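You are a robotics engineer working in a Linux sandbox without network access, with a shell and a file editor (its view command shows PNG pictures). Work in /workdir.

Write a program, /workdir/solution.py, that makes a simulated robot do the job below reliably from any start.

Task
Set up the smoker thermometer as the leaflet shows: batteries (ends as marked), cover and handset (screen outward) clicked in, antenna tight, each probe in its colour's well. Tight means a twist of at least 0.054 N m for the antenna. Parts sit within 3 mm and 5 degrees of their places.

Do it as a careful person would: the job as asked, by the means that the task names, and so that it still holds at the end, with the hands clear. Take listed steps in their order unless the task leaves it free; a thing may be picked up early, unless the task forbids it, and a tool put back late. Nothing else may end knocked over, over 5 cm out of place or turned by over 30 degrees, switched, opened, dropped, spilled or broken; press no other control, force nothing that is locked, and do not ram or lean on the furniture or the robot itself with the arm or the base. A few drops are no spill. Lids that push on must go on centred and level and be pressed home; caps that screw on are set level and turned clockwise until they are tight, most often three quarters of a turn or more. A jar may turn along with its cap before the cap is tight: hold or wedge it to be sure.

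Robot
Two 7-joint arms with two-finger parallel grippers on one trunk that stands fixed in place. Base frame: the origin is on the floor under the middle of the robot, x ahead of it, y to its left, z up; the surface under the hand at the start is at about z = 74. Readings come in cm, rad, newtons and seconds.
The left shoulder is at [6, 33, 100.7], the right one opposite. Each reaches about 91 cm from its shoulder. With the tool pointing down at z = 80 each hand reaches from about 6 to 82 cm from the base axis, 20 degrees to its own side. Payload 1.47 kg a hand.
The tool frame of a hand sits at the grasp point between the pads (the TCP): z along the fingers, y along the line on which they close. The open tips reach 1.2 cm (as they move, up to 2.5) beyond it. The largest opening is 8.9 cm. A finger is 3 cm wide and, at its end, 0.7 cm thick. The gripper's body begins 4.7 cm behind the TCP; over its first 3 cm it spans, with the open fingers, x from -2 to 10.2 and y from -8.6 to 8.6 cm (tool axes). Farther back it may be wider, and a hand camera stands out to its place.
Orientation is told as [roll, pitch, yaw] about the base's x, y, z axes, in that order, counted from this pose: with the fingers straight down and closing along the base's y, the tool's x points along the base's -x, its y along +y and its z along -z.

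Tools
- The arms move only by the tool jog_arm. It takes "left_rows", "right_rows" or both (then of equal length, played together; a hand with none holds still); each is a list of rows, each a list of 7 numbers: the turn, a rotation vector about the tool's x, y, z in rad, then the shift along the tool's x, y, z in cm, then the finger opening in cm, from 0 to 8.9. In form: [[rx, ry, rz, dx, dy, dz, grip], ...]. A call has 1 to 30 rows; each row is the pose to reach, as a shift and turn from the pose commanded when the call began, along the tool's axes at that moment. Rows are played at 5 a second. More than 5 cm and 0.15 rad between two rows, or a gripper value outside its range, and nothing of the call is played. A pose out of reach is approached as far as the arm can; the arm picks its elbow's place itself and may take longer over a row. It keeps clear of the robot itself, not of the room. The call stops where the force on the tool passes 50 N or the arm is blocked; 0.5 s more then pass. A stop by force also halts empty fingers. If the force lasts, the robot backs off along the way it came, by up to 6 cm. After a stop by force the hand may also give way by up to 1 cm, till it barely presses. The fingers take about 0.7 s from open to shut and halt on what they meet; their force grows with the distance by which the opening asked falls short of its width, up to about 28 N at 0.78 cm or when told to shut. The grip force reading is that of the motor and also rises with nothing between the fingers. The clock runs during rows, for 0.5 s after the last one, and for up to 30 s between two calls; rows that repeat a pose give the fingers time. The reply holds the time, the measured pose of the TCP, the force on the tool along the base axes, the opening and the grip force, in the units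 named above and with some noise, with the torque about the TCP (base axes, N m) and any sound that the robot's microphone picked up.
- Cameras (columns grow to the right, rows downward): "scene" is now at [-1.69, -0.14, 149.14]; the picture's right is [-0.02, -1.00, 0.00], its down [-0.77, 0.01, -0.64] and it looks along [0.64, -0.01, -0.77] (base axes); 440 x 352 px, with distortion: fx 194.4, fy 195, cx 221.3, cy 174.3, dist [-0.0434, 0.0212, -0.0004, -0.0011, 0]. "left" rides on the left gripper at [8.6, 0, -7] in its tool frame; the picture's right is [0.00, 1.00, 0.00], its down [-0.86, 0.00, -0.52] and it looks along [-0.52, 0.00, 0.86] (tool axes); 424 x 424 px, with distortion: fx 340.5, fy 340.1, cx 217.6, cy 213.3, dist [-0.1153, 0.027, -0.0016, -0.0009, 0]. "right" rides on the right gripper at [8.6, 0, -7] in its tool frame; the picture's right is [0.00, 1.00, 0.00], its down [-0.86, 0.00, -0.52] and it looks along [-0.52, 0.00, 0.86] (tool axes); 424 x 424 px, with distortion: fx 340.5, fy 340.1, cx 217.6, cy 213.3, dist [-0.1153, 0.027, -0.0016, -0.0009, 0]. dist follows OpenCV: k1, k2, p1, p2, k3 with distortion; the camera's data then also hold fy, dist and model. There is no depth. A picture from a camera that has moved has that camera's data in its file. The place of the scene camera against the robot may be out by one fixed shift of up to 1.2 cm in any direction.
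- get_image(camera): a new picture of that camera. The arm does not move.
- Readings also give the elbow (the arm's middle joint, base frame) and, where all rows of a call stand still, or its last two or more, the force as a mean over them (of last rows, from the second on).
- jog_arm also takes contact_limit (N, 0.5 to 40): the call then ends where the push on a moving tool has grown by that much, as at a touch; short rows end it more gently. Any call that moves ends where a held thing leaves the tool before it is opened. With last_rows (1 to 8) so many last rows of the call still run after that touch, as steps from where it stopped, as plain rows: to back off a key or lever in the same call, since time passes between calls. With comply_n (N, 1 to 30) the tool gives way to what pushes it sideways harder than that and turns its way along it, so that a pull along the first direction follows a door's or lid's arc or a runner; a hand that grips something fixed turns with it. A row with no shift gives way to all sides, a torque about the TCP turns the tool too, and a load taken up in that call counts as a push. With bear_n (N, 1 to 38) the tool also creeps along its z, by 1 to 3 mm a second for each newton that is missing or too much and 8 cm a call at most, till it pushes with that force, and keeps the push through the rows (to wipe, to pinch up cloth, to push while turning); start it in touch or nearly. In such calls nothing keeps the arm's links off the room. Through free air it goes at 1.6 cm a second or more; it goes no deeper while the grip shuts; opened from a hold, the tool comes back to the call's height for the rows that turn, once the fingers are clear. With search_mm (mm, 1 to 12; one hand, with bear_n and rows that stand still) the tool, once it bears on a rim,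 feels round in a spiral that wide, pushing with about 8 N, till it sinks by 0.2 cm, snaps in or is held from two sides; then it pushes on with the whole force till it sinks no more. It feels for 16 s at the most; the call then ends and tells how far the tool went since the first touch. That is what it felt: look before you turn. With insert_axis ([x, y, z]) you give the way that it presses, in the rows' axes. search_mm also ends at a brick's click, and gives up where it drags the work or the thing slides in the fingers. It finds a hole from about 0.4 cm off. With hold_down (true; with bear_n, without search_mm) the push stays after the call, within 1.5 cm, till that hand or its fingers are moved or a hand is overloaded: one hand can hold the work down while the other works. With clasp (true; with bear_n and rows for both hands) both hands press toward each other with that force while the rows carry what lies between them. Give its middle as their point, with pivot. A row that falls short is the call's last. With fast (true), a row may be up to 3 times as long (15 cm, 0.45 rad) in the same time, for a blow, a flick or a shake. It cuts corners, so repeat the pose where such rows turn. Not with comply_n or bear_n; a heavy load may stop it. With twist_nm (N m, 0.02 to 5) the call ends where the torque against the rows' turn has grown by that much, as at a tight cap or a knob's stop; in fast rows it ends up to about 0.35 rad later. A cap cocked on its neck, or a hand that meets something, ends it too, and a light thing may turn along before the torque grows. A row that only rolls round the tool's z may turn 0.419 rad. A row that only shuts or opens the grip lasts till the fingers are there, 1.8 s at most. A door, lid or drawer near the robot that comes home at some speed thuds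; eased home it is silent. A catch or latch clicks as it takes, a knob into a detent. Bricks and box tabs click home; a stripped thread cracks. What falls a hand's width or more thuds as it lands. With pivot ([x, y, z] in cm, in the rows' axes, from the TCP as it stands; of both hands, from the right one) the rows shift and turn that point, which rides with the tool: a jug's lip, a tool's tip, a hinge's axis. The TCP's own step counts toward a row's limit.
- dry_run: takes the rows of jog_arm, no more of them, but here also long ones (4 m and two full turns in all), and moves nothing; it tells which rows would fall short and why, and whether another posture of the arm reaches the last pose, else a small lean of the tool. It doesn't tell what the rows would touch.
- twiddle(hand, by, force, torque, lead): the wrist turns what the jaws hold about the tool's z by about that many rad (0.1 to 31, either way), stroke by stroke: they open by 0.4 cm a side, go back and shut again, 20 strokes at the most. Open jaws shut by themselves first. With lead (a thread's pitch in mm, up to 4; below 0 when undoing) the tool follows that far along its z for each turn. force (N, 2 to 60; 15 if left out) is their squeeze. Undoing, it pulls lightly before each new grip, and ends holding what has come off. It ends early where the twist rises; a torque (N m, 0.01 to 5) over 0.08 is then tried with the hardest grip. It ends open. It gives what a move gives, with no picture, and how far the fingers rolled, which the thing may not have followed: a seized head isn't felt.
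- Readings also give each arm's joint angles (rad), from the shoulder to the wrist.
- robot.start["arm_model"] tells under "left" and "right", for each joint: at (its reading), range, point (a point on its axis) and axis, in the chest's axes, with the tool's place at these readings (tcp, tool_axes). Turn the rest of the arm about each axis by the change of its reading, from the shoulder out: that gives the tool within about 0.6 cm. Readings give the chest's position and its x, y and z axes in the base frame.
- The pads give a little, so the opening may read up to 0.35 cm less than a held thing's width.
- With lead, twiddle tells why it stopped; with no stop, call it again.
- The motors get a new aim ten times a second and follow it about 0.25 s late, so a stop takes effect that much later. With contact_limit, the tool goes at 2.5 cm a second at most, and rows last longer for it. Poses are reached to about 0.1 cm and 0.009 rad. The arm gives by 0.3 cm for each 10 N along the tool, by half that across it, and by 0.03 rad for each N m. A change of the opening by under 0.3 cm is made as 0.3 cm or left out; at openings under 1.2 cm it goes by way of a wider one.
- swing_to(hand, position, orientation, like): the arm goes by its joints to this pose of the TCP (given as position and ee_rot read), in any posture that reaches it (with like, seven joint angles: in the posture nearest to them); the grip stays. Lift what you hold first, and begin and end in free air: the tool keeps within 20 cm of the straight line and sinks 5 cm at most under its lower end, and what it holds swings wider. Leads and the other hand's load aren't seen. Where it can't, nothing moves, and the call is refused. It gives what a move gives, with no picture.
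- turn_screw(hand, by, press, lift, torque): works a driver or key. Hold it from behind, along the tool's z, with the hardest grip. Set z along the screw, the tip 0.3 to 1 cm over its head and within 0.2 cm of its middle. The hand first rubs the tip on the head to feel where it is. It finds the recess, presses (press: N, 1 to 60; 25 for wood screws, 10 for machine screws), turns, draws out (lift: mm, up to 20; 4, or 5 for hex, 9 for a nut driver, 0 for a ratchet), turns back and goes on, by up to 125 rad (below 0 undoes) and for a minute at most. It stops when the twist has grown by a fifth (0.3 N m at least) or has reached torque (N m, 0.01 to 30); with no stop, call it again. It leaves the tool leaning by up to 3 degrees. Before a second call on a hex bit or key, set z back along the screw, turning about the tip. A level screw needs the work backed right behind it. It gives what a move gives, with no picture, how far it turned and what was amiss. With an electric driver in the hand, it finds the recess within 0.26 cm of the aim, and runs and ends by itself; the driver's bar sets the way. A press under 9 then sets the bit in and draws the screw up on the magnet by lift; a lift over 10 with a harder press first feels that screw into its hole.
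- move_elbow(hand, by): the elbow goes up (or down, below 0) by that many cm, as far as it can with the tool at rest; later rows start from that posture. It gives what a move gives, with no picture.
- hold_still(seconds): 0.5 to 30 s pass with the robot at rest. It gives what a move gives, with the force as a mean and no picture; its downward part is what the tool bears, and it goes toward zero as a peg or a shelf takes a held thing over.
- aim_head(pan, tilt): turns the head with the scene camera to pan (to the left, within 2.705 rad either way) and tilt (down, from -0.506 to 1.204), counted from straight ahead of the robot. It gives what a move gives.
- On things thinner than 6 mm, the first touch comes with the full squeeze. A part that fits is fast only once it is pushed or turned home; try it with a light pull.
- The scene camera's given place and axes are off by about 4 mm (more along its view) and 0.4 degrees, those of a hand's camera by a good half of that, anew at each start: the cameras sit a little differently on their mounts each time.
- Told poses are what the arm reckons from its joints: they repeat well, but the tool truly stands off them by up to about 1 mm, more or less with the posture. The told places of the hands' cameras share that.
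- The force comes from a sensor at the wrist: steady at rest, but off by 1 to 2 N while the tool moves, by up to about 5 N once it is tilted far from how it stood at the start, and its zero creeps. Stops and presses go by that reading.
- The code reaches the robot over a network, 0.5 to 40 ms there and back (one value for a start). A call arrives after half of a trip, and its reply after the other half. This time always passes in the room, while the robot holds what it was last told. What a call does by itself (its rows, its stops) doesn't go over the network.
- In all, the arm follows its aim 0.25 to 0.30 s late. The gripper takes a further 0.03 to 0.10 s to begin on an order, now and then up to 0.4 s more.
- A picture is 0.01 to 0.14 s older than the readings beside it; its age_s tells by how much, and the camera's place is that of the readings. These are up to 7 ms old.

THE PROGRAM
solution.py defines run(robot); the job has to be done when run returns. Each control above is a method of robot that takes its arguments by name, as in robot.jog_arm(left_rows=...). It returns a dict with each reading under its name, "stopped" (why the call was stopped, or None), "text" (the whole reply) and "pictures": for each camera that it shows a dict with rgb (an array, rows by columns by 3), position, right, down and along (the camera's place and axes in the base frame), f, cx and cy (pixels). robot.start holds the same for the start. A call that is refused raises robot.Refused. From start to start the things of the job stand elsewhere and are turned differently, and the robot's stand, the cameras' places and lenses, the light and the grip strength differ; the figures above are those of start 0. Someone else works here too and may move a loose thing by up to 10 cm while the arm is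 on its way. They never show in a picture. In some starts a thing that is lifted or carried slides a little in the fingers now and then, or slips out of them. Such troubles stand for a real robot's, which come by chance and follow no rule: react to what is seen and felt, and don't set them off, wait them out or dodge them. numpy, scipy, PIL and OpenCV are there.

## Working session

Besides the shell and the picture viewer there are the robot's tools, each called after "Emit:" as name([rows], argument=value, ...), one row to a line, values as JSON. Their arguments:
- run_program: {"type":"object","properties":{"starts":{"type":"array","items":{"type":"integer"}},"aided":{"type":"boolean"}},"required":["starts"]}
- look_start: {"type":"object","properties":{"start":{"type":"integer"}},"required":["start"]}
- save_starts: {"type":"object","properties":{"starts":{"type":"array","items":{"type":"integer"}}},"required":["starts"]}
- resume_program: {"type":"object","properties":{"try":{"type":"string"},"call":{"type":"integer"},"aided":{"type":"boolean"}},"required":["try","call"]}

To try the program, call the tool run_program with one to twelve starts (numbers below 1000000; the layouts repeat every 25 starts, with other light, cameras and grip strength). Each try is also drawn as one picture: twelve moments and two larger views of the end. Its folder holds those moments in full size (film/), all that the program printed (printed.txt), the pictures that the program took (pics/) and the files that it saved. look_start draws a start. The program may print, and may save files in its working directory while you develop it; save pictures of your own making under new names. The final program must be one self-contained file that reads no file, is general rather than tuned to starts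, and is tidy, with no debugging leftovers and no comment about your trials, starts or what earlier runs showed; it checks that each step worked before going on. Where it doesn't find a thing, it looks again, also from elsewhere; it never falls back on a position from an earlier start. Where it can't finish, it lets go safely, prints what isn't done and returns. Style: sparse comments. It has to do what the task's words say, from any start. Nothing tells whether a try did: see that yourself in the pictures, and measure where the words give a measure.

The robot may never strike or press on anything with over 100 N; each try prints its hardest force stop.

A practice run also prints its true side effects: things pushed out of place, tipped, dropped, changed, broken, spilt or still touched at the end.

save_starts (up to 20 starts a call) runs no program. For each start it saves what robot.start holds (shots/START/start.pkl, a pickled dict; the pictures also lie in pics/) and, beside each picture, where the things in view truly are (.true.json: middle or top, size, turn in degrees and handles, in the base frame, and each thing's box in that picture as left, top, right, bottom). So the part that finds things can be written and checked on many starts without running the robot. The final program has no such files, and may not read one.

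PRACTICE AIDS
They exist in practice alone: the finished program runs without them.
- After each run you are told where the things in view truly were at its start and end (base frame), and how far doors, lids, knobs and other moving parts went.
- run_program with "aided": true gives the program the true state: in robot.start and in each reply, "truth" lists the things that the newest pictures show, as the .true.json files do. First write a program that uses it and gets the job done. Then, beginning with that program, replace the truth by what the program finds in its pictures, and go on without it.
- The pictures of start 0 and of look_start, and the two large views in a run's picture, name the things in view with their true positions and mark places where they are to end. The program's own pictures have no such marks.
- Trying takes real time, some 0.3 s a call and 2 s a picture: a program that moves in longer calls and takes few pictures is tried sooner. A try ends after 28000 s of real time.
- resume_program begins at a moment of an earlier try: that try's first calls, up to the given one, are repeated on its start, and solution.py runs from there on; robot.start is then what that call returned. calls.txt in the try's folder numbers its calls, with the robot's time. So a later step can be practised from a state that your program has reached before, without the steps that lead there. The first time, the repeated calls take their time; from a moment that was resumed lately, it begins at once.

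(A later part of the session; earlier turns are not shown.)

Emit:
run_program(starts=[203,208,216,217,218,220,221,223], aided=true)

```text
start 203: the program ran to its end; ended at 833 s after 486 calls; force stops 0; side effects: none; picture: runs/037_start203/film.png
truly, at the start (base frame, cm): red probe middle [68.7, -16.0, 81.6], turned -90.0 degrees; yellow probe middle [68.7, -24.0, 81.6], turned -90.0 degrees; green probe middle [68.7, -12.0, 81.6], turned -90.0 degrees; blue probe middle [68.7, -20.0, 81.6], turned -90.0 degrees; battery middle [59.0, 28.4, 75.9], turned -143.0 degrees; battery middle [52.8, 29.6, 75.9], turned 28.0 degrees; battery middle [74.9, 13.0, 75.9], turned -158.0 degrees; battery cover middle [71.2, 30.1, 76.3], turned -166.0 degrees; antenna middle [72.7, 22.0, 79.1], turned -90.0 degrees; handset middle [54.2, -25.0, 76.1], turned -116.0 degrees; thermometer dock middle [64.2, 4.5, 80.4], turned -90.0 degrees
truly, at the end (base frame, cm): red probe middle [44.0, 9.0, 74.7], turned 1.0 degrees; yellow probe middle [68.7, -24.0, 81.6], turned -90.0 degrees; green probe middle [68.7, -12.0, 81.6], turned -90.0 degrees; blue probe middle [68.7, -20.0, 81.6], turned -90.0 degrees; battery cover middle [64.2, 9.1, 78.4], turned -90.0 degrees; antenna middle [68.2, 14.4, 81.9], turned -39.0 degrees; handset middle [54.3, -25.0, 76.1], turned -116.0 degrees
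the battery slipped; trying again
the fingers met something on the way to the battery; trying again
the fingers met something on the way to the battery; trying again
the cover slipped; trying again
the antenna slipped; trying again
the antenna is not where it was; trying again
the red probe slipped; trying again
Stopped: the red probe is nowhere to be seen. Not done: red probe, yellow probe, green probe, blue probe, handset.
t 833 cpu 78 pics 105 calls 381

start 208: the program ran to its end; ended at 727 s after 412 calls; force stops 0; side effects: none; picture: runs/037_start208/film.png
truly, at the start (base frame, cm): red probe middle [63.7, -26.0, 81.6], turned -90.0 degrees; yellow probe middle [63.7, -34.0, 81.6], turned -90.0 degrees; green probe middle [63.7, -22.0, 81.6], turned -90.0 degrees; blue probe middle [63.7, -30.0, 81.6], turned -90.0 degrees; battery middle [70.6, 21.5, 75.9], turned 154.0 degrees; battery middle [57.1, 12.0, 76.3], turned 90.0 degrees; battery middle [62.1, 12.0, 76.3], turned -90.0 degrees; battery cover middle [58.2, 22.4, 76.3], turned 83.0 degrees; antenna middle [67.7, 12.0, 79.1], turned -90.0 degrees; handset middle [46.0, -32.2, 75.8], turned 102.0 degrees
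truly, at the end (base frame, cm): red probe middle [73.4, 0.9, 74.7], turned -161.0 degrees; yellow probe middle [63.7, -34.0, 81.6], turned -90.0 degrees; green probe middle [63.7, -22.0, 81.6], turned -90.0 degrees; blue probe middle [63.7, -30.0, 81.6], turned -90.0 degrees; battery cover middle [59.2, -1.1, 78.4], turned 90.0 degrees; antenna middle [63.2, 4.2, 81.9], turned 69.0 degrees; handset middle [45.9, -32.3, 75.8], turned 101.0 degrees
the battery slipped; trying again
the cover slipped; trying again
can't make out how the antenna lies in the fingers; trying again
the red probe slipped; trying again
Stopped: the red probe is nowhere to be seen. Not done: red probe, yellow probe, green probe, blue probe, handset.
t 726 cpu 43 pics 83 calls 329

start 216: the program ran to its end; ended at 245 s after 170 calls; force stops 0; side effects: none; picture: runs/037_start216/film.png
truly, at the start (base frame, cm): red probe middle [63.7, -16.0, 81.6], turned -90.0 degrees; yellow probe middle [63.7, -24.0, 81.6], turned -90.0 degrees; green probe middle [63.7, -12.0, 81.6], turned -90.0 degrees; blue probe middle [63.7, -20.0, 81.6], turned -90.0 degrees; battery middle [47.7, 22.2, 75.9], turned 36.0 degrees; battery middle [57.1, 22.0, 76.3], turned 90.0 degrees; battery middle [67.4, 27.2, 75.9], turned 93.0 degrees; battery cover middle [56.4, 32.9, 76.3], turned 71.0 degrees; antenna middle [67.7, 22.0, 79.1], turned -90.0 degrees; handset middle [46.6, -2.5, 76.0], turned 42.0 degrees; thermometer dock middle [59.2, 4.5, 80.4], turned -90.0 degrees
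truly, at the end (base frame, cm): red probe middle [63.7, -16.0, 81.6], turned -90.0 degrees; yellow probe middle [63.7, -24.0, 81.6], turned -90.0 degrees; green probe middle [63.7, -12.0, 81.6], turned -90.0 degrees; blue probe middle [63.7, -20.0, 81.6], turned -90.0 degrees; battery middle [54.7, 18.9, 75.9], turned 74.0 degrees; battery middle [57.1, 22.0, 76.3], turned 90.0 degrees; battery middle [67.4, 27.2, 75.9], turned 93.0 degrees; battery cover middle [56.4, 32.9, 76.3], turned 71.0 degrees; antenna middle [67.7, 22.0, 79.1], turned -90.0 degrees; handset middle [46.6, -2.5, 76.0], turned 42.0 degrees
the battery slipped; trying again
the fingers met something on the way to the battery; trying again
the fingers met something on the way to the battery; trying again
the fingers met something on the way to the battery; trying again
the fingers met something on the way to the battery; trying again
the fingers met something on the way to the battery; trying again
the fingers met something on the way to the battery; trying again
the fingers met something on the way to the battery; trying again
Stopped: the fingers met something on the way to the battery. Not done: battery, battery, battery, cover, antenna, red probe, yellow probe, green probe, blue probe, handset.
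t 245 cpu 35 pics 45 calls 125

start 217: the program ran to its end; ended at 860 s after 506 calls; force stops 0; side effects: none; picture: runs/037_start217/film.png
truly, at the start (base frame, cm): red probe middle [63.7, -26.0, 81.6], turned -90.0 degrees; yellow probe middle [63.7, -34.0, 81.6], turned -90.0 degrees; green probe middle [63.7, -22.0, 81.6], turned -90.0 degrees; blue probe middle [63.7, -30.0, 81.6], turned -90.0 degrees; battery middle [59.5, 19.9, 75.9], turned -90.0 degrees; battery middle [58.8, 28.9, 74.7], turned -174.0 degrees; battery middle [62.1, 12.0, 76.3], turned -90.0 degrees; battery cover middle [69.0, 20.7, 76.3], turned -174.0 degrees; antenna middle [67.7, 12.0, 79.1], turned -90.0 degrees; handset middle [50.5, -33.2, 76.1], turned 48.0 degrees; thermometer dock middle [59.2, -5.5, 80.4], turned -90.0 degrees; cream prep board middle [59.2, -5.5, 79.2], turned -90.0 degrees
truly, at the end (base frame, cm): red probe middle [63.6, -6.9, 82.9], turned 96.0 degrees; yellow probe middle [63.6, -9.7, 82.9], turned -131.0 degrees; green probe middle [63.6, -12.6, 82.9], turned -91.0 degrees; blue probe middle [63.6, -15.5, 82.9], turned -90.0 degrees; battery cover middle [59.3, -0.9, 78.4], turned -90.0 degrees; antenna middle [63.3, 4.4, 81.9], turned 136.0 degrees; handset middle [56.3, -11.2, 81.9], turned -90.0 degrees
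the battery slipped; trying again
the battery slipped; trying again
the cover slipped; trying again
the antenna slipped; trying again
no way to grasp the antenna; trying again
the red probe slipped; trying again
the handset slipped; trying again
t 860 cpu 59 pics 90 calls 415

start 218: the program ran to its end; ended at 697 s after 420 calls; force stops 0; side effects: none; picture: runs/037_start218/film.png
truly, at the start (base frame, cm): red probe middle [63.7, -11.0, 81.6], turned -90.0 degrees; yellow probe middle [63.7, -19.0, 81.6], turned -90.0 degrees; green probe middle [63.7, -7.0, 81.6], turned -90.0 degrees; blue probe middle [63.7, -15.0, 81.6], turned -90.0 degrees; battery middle [41.7, 29.4, 74.7], turned -140.0 degrees; battery middle [48.8, 33.5, 75.9], turned 140.0 degrees; battery cover middle [63.9, 36.0, 76.3], turned -94.0 degrees; antenna middle [67.7, 27.0, 79.1], turned -90.0 degrees; handset middle [47.2, -18.0, 76.1], turned -18.0 degrees; thermometer dock middle [59.2, 9.5, 80.4], turned -90.0 degrees; cream prep board middle [59.2, 9.5, 79.2], turned -90.0 degrees
truly, at the end (base frame, cm): red probe middle [68.8, -3.5, 76.0], turned -130.0 degrees; yellow probe middle [63.7, -19.0, 81.6], turned -90.0 degrees; green probe middle [63.7, -7.0, 81.6], turned -90.0 degrees; blue probe middle [63.7, -15.0, 81.6], turned -90.0 degrees; battery cover middle [58.6, 14.0, 78.4], turned 91.0 degrees; antenna middle [62.5, 19.4, 81.9], turned -105.0 degrees; handset middle [47.2, -18.0, 76.1], turned -18.0 degrees
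the battery slipped; trying again
the battery slipped; trying again
the battery is not where it was; trying again
the battery slipped; trying again
the cover slipped; trying again
the antenna slipped; trying again
the red probe slipped; trying again
no way to grasp the red probe; trying again
no way to grasp the red probe; trying again
no way to grasp the red probe; trying again
no way to grasp the red probe; trying again
no way to grasp the red probe; trying again
no way to grasp the red probe; trying again
no way to grasp the red probe; trying again
Stopped: no way to grasp the red probe. Not done: red probe, yellow probe, green probe, blue probe, handset.
t 697 cpu 57 pics 96 calls 324

start 220: the program ran to its end; ended at 460 s after 312 calls; force stops 0; side effects: none; picture: runs/037_start220/film.png
truly, at the start (base frame, cm): red probe middle [68.7, -11.0, 81.6], turned -90.0 degrees; yellow probe middle [68.7, -19.0, 81.6], turned -90.0 degrees; green probe middle [68.7, -7.0, 81.6], turned -90.0 degrees; blue probe middle [68.7, -15.0, 81.6], turned -90.0 degrees; battery middle [53.7, 36.7, 75.9], turned -38.0 degrees; battery middle [54.2, 22.5, 75.9], turned 111.0 degrees; battery middle [65.0, 30.7, 75.9], turned 2.0 degrees; battery cover middle [76.6, 37.5, 75.7], turned -66.0 degrees; antenna middle [72.7, 27.0, 79.1], turned -90.0 degrees; handset middle [52.7, -10.3, 76.1], turned 0.0 degrees
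truly, at the end (base frame, cm): red probe middle [68.7, -11.0, 81.6], turned -90.0 degrees; yellow probe middle [68.7, -19.0, 81.6], turned -90.0 degrees; green probe middle [68.7, -7.0, 81.6], turned -90.0 degrees; blue probe middle [68.7, -15.0, 81.6], turned -90.0 degrees; battery cover middle [64.2, 14.0, 78.4], turned -90.0 degrees; antenna middle [69.7, 26.0, 76.0], turned 80.0 degrees; handset middle [52.7, -10.3, 76.1], turned 0.0 degrees
the battery slipped; trying again
the fingers met something on the way to the battery; trying again
the cover slipped; trying again
the cover is not where it was; trying again
the antenna slipped; trying again
the antenna is not where it was; trying again
no way to grasp the antenna; trying again
no way to grasp the antenna; trying again
no way to grasp the antenna; trying again
no way to grasp the antenna; trying again
no way to grasp the antenna; trying again
no way to grasp the antenna; trying again
Stopped: no way to grasp the antenna. Not done: antenna, red probe, yellow probe, green probe, blue probe, handset.
t 460 cpu 60 pics 74 calls 237

start 221: the program ran to its end; ended at 412 s after 283 calls; force stops 0; side effects: none; picture: runs/037_start221/film.png
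truly, at the start (base frame, cm): red probe middle [68.7, -11.0, 81.6], turned -90.0 degrees; yellow probe middle [68.7, -19.0, 81.6], turned -90.0 degrees; green probe middle [68.7, -7.0, 81.6], turned -90.0 degrees; blue probe middle [68.7, -15.0, 81.6], turned -90.0 degrees; battery middle [52.9, 27.1, 75.9], turned -123.0 degrees; battery middle [62.1, 27.0, 76.3], turned 90.0 degrees; battery middle [74.7, 23.3, 75.9], turned 20.0 degrees; battery cover middle [58.4, 40.7, 75.7], turned -12.0 degrees; antenna middle [72.7, 27.0, 79.1], turned -90.0 degrees; handset middle [51.7, -3.0, 76.0], turned 47.0 degrees; thermometer dock middle [64.2, 9.5, 80.4], turned -90.0 degrees; cream prep board middle [64.2, 9.5, 79.2], turned -90.0 degrees
truly, at the end (base frame, cm): yellow probe middle [68.7, -19.0, 81.6], turned -90.0 degrees; battery cover middle [64.2, 14.0, 78.4], turned 90.0 degrees; antenna middle [79.6, 22.2, 74.8], turned -176.0 degrees; handset middle [51.6, -3.0, 76.0], turned 47.0 degrees
the battery slipped; trying again
the cover slipped; trying again
the antenna slipped; trying again
no way to grasp the antenna; trying again
no way to grasp the antenna; trying again
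no way to grasp the antenna; trying again
no way to grasp the antenna; trying again
no way to grasp the antenna; trying again
no way to grasp the antenna; trying again
no way to grasp the antenna; trying again
Stopped: no way to grasp the antenna. Not done: antenna, red probe, yellow probe, green probe, blue probe, handset.
t 412 cpu 41 pics 67 calls 216

start 223: the program ran to its end; ended at 851 s after 496 calls; force stops 0; side effects: none; picture: runs/037_start223/film.png
truly, at the start (base frame, cm): red probe middle [63.7, -26.0, 81.6], turned -90.0 degrees; yellow probe middle [63.7, -34.0, 81.6], turned -90.0 degrees; green probe middle [63.7, -22.0, 81.6], turned -90.0 degrees; blue probe middle [63.7, -30.0, 81.6], turned -90.0 degrees; battery middle [48.4, 12.9, 75.9], turned -180.0 degrees; battery middle [55.7, 21.6, 75.9], turned 115.0 degrees; battery middle [68.8, 4.8, 75.9], turned -65.0 degrees; battery cover middle [69.3, 24.9, 75.8], turned 156.0 degrees; antenna middle [67.7, 12.0, 79.1], turned -90.0 degrees; handset middle [49.0, -10.8, 76.1], turned 169.0 degrees; thermometer dock middle [59.2, -5.5, 80.4], turned -90.0 degrees; cream prep board middle [59.2, -5.5, 79.2], turned -90.0 degrees
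truly, at the end (base frame, cm): red probe middle [63.5, -6.8, 82.9], turned -105.0 degrees; yellow probe middle [63.5, -9.7, 82.9], turned -60.0 degrees; green probe middle [63.5, -12.5, 82.9], turned -90.0 degrees; blue probe middle [63.6, -15.5, 82.9], turned -89.0 degrees; battery cover middle [59.1, -0.9, 78.4], turned -90.0 degrees; antenna middle [63.1, 4.4, 81.9], turned -56.0 degrees; handset middle [56.2, -11.2, 81.9], turned -90.0 degrees
the battery slipped; trying again
the cover slipped; trying again
the antenna slipped; trying again
the red probe slipped; trying again
the handset slipped; trying again
t 852 cpu 50 pics 84 calls 412
```

```bash
cd /workdir && ls && wc -l src/*.py && cat b.sh && cat src/a_geometry.py src/b_models.py
```

```text
b.sh
dev
pics
runs
shots
solution.py
src
start0
tools_truth.py
tr.sh
v
   164 src/a_geometry.py
   117 src/b_models.py
   264 src/c_arm.py
   263 src/d_vision.py
   172 src/e_parts.py
   222 src/f_recognition.py
   249 src/g_world.py
   189 src/h_planning.py
   468 src/i_job.py
   101 src/z_dev.py
  2209 total
cd /workdir; if [ "$1" = final ]; then cat src/[a-y]_*.py > solution.py; else cat src/[a-z]_*.py > solution.py; fi; python -m py_compile solution.py && rm -rf __pycache__
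"""Sets up the smoker thermometer: batteries, cover, antenna, probes, handset.

Lengths are in cm. Poses are 4x4 matrices. The dock's and the board's frames have their origin on
the board's top under the dock's middle, x toward the well tower and y toward the battery bay.
"""
from collections import namedtuple
from functools import lru_cache
from itertools import product

import cv2
import numpy as np
from scipy.spatial.transform import Rotation

X, Y, Z = np.eye(3)
DOWN = np.diag([-1.0, 1.0, -1.0])
DEG = np.pi / 180
TABLE_Z = 74.0


class Trouble(Exception):
    """A step did not work."""


class Slipped(Trouble):
    """A held part left the fingers."""


class DockMoved(Trouble):
    """The dock has to be looked for anew."""


class Lost(Trouble):
    """A part was looked for everywhere in vain."""


# ---------------------------------------------------------------- geometry

def unit(v):
    return v / (np.linalg.norm(v, axis=-1, keepdims=True) + 1e-12)


def rot(v):
    return cv2.Rodrigues(np.asarray(v, float))[0]


def rotvec(R):
    return Rotation.from_matrix(R[:3, :3]).as_rotvec()


def pose(R=np.eye(3), p=(0, 0, 0)):
    T = np.eye(4)
    T[:3, :3], T[:3, 3] = R, p
    return T


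def shift(p):
    return pose(p=p)


def raised(T, height):
    return shift(height * Z) @ T


def turn(v):
    return pose(rot(v))


def inv(T):
    return pose(T[:3, :3].T, -T[:3, :3].T @ T[:3, 3])


def apply(T, P):
    return np.asarray(P, float) @ T[:3, :3].T + T[:3, 3]


def frame(x, z, p):
    """The pose at p with exactly this x axis and a z axis as near to z as can be."""
    x = unit(np.asarray(x, float))
    y = unit(np.cross(z, x))
    return pose(np.c_[x, y, np.cross(x, y)], p)


def pointing_down(yaw, pitch=0.0, roll=0.0):
    return rot(yaw * Z) @ rot(pitch * Y) @ rot(roll * X) @ DOWN


def roll_pitch_yaw(T):
    yaw = heading(T[:3, :3] @ DOWN)
    R = rot(-yaw * Z) @ T[:3, :3] @ DOWN
    return [float(a) for a in (np.arctan2(-R[1, 2], R[1, 1]), np.arctan2(-R[2, 0], R[0, 0]), yaw)]


def heading(T):
    return np.arctan2(T[1, 0], T[0, 0])


def angle_between(A, B):
    return np.arccos(np.clip((np.trace(A[:3, :3].T @ B[:3, :3]) - 1) / 2, -1, 1))


def distance(A, B):
    return np.linalg.norm(A[:3, 3] - B[:3, 3])


def lean(T):
    """How far a tool leans from pointing straight down."""
    return np.arccos(np.clip(-T[2, 2], -1, 1))


def boxes(*spans):
    """Boxes from (x0, x1, y0, y1, z0, z1); each is held as three axes, a middle and half sizes."""
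    S = np.array(spans, float).reshape(-1, 3, 2)
    axes = np.broadcast_to(np.eye(3), (len(S), 3, 3))
    return np.concatenate([axes, S.mean(2)[:, None], abs(np.diff(S))[:, None, :, 0] / 2], 1)


def moved(T, B):
    out = B.copy()
    out[:, :4] = B[:, :4] @ T[:3, :3].T
    out[:, 3] += T[:3, 3]
    return out


def grown(B, margin):
    out = B.copy()
    out[:, 4] += margin
    return out


def corners(B):
    signs = np.array(list(product((-1, 1), repeat=3)))
    return B[:, None, 3] + (signs * B[:, None, 4]) @ B[:, :3]


def gap(A, B, far=4.0):
    """A lower bound on the distance between two sets of boxes, below 0 where they overlap."""
    d = B[None, :, 3] - A[:, None, 3]
    reach_a, reach_b = (abs(S[:, :3] * S[:, 4, :, None]).sum(1) for S in (A, B))
    i, j = np.nonzero((abs(d) - reach_a[:, None] - reach_b[None]).max(2) < far)
    if not len(i):
        return far
    a, b = A[i], B[j]
    crossed = unit(np.cross(a[:, :3, None], b[:, None, :3]).reshape(-1, 9, 3) + 1e-6 * Z)
    axes = np.concatenate([a[:, :3], b[:, :3], crossed], 1)
    apart = abs(axes @ d[i, j][:, :, None])
    for s in (a, b):
        apart -= abs(axes @ s[:, :3].transpose(0, 2, 1)) @ s[:, 4, :, None]
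    return min(far, apart.max(1).min())


def ray_hits(origins, directions, B):
    """How far each ray runs till it enters each box and till it leaves it."""
    o = np.einsum('bij,nbj->nbi', B[:, :3], np.atleast_2d(origins)[:, None] - B[:, 3])
    d = np.einsum('bij,nj->nbi', B[:, :3], np.atleast_2d(directions))
    d = np.where(abs(d) < 1e-9, 1e-9, d)
    a, b = (-B[:, 4] - o) / d, (B[:, 4] - o) / d
    return np.minimum(a, b).max(2), np.maximum(a, b).min(2)


def hidden(P, eye, B):
    P = np.atleast_2d(P)
    enter, leave = ray_hits(P, unit(eye - P), B)
    way = np.linalg.norm(eye - P, axis=1)[:, None]
    return ((leave > np.maximum(enter, 0) + 0.08) & (enter < way)).any(1)


# ---------------------------------------------------------------- shapes

OPEN = 8.9


def tip_reach(width):
    """How far the fingertips stand beyond the TCP."""
    return np.sqrt(5.5 ** 2 - (width / 2 - 0.9) ** 2) - 3.0


@lru_cache(256)
def gripper(wide, narrow=None):
    """Boxes round the gripper while its opening goes from wide to narrow."""
    narrow = wide if narrow is None else narrow
    tip, back = tip_reach(narrow), tip_reach(wide)
    spans = [(-2, 3.2, -5.3, 5.3, -7.7, -4.7), (-3.8, 3.8, -5.3, 5.3, -15, -7.7), (-4.3, 4.3, -4.3, 4.3, -22, -15),
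             (7.5, 11.4, -1.6, 1.6, -9.8, -6.1), (3.2, 9, -1.2, 1.2, -12.5, -8), (-5.7, -3.2, -1.8, 1.8, -11.7, -7.8)]
    for s in (-1, 1):
        inner, outer = s * narrow / 2, s * wide / 2
        spans += [(-1.5, 1.5, inner, outer + s * 0.7, back - 1.2, tip),
                  (-1.5, 1.5, inner, outer + s * 1.3, back - 4.3, tip - 1.2),
                  (-1, 1, inner, outer + s * 3, back - 6, tip - 4.3),
                  (-0.8, 0.8, inner, s * (5.5 + 0.4 * wide), -8, -3.3)]
    return boxes(*spans)


BOARD_THICKNESS = 1.2
DECK, TOWER_TOP = 2.8, 10.5
SLOTS, BAY_Y, BAY_FLOOR = (2.7, -2.7, 0.0), 4.5, 1.2
WELLS = {colour: np.array([4.3, -1.45 - 2.9 * i, TOWER_TOP])
         for i, colour in enumerate(('red', 'yellow', 'green', 'blue'))}
STUD = np.array([4.0, 9.8, DECK])
POCKET = np.array([-3.0, -5.85, DECK])

DOCK_BASE = boxes((-6, 6, -11.5, 1.9, 0, DECK), (-6, 6, 7.15, 11.5, 0, DECK), (-6, -4.6, 1.9, 7.15, 0, DECK),
                  (4.6, 6, 1.9, 7.15, 0, DECK), (-6, 6, 1.9, 7.15, 0, BAY_FLOOR))
DOCK_TOP = boxes((2.58, 6, -11.5, -0.05, DECK, TOWER_TOP), (-4.38, -1.65, -9.1, -2.6, DECK, 4.33),
                 (3.75, 4.25, 9.55, 10.05, DECK, 3.7))
WELL_MARKS = {colour: boxes((x - 1.3, x + 1.3, y - 1.3, y + 1.3, z - 0.1, z), (2.5, 2.6, y - 1, y + 1, 8.4, 10.2))
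              for colour, (x, y, z) in WELLS.items()}
FLOORS = boxes((-12, 12, -31, 31, -BOARD_THICKNESS, 0), (-150, 150, -150, 150, -20, -BOARD_THICKNESS))
WALLS = boxes((-150, 150, 65, 150, -20, 150), (38, 150, -150, 150, -20, 150), (17, 150, -150, 150, 70, 150))
FIXTURES = boxes((3.1, 5.9, -30.2, -14.9, 0, 9.15), (6.7, 10.3, 15.7, 19.3, 0, 1.3),
                 (-5.5, -4.7, -24, -18, 0, 1), (-8.3, -7.5, -24, -18, 0, 1),
                 *[(x - 1.1, x + 1.1, y - 0.22, y + 0.22, 0, 1.3) for x in (-7.1, -2.1, 2.9) for y in (15.6, 19.4)])

# The leaflet's frame lies under its ridge; its printed side faces -x.
LEAFLET_FACE = frame([0, -1, 0], [-26.5, 0, 9.65], [-4.825, 0, 13.25])
LEAFLET = np.vstack([moved(LEAFLET_FACE, boxes((-21, 21, -14.1, 14.1, -6, 0))), boxes((0, 9.65, -21, 21, 0, 26.5))])

# Where to look for loose parts, and where to lay one down, in the board's frame.
AREAS = [(-3, 25), (11, 10), (-4, -23), (-14, 2), (-20, 26), (-20, -26), (14, 32), (12, -14), (0, 46), (0, -46),
         (-28, 0)]
RESTING_PLACES = [(-20, y) for y in (0, 8, -8, 16, -16, 24, -24)]

# Directions in RGB along which a piece stands out from its surroundings.
TONES = {'dark': (-1, -1, -1), 'black': (-1, -0.4, 0), 'light': (1, 1, 1), 'paper': (0, 0.3, 1),
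         'red': (1, -0.6, -0.4), 'yellow': (0.15, 0.4, -1), 'green': (-0.6, 1, -0.4), 'blue': (-0.7, -0.1, 1),
         'orange': (0.6, -1, 0.3), 'any': (0, 0, 0), 'faint': (0, 0, 0)}
# Ranges of hue, saturation and value.
SHADES = {'red': [((-15, 0.42, 50), (10, 1, 999))], 'orange': [((10, 0.5, 45), (24.5, 1, 999))],
          'yellow': [((39, 0.62, 70), (70, 1, 999))], 'green': [((90, 0.25, 25), (170, 1, 999))],
          'blue': [((200, 0.35, 45), (245, 1, 999))], 'paper': [((-30, 0, 90), (330, 0.3, 999))],
          'dark': [((-30, 0, 0), (330, 0.36, 85)), ((-30, 0, 0), (330, 1, 42))]}

Piece = namedtuple('Piece', 'points tone normal mute spacing')
Band = namedtuple('Band', 'radius z0 z1 tone')
Body = namedtuple('Body', 'pieces blocks')


def solid(points, tone, mute=None, spacing=6):
    """A convex piece; edges between muted points are left out."""
    points = np.array(points, float).reshape(-1, 3)
    return Piece(points, tone, None, mute(points) if mute else np.zeros(len(points), bool), spacing)


def block(span, tone, mute=None, spacing=6):
    return solid(corners(boxes(span)), tone, mute, spacing)


def patch(points, tone, normal=Z):
    return solid(points, tone)._replace(normal=normal)


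def ring(radius, middle, n=24):
    angles = np.arange(n) * 2 * np.pi / n
    return middle + radius * np.c_[np.cos(angles), np.sin(angles), 0 * angles]


def lathe(*profile):
    return np.vstack([ring(radius, z * Z) for radius, z in profile])


def chamfered(B, by):
    return np.vstack([corners(grown(B, -inset))[0] for inset in by * (1 - np.eye(3))])


def oblong(x0, x1, y0, y1, z):
    return [(x, y, z) for x in (x0, x1) for y in (y0, y1)]


def dock_body(bay_open=True):
    pieces = [block((-6, 6, -11.5, 11.5, 0.3, DECK), 'dark', lambda P: P[:, 2] < 1, 12),
              block((2.58, 6, -11.5, -0.05, DECK, TOWER_TOP), 'dark', None, 12)]
    for colour, well in WELLS.items():
        square = [(2.58, well[1] + y, z) for y in (-0.93, 0.93) for z in (8.49, 10.16)]
        pieces += [patch(ring(1.26, well), colour), patch(square, colour, -X)]
    if bay_open:
        pieces += [patch(oblong(x - 0.53, x + 0.53, 2.8, 6.3, BAY_FLOOR), 'light') for x in SLOTS]
        pieces.append(patch(oblong(-4.6, 4.6, 1.9, 7.15, DECK), 'dark'))
    return Body(pieces, np.vstack([DOCK_BASE, DOCK_TOP]))


def fingers(width):
    return grown(gripper(width)[6:], 0.2)
```

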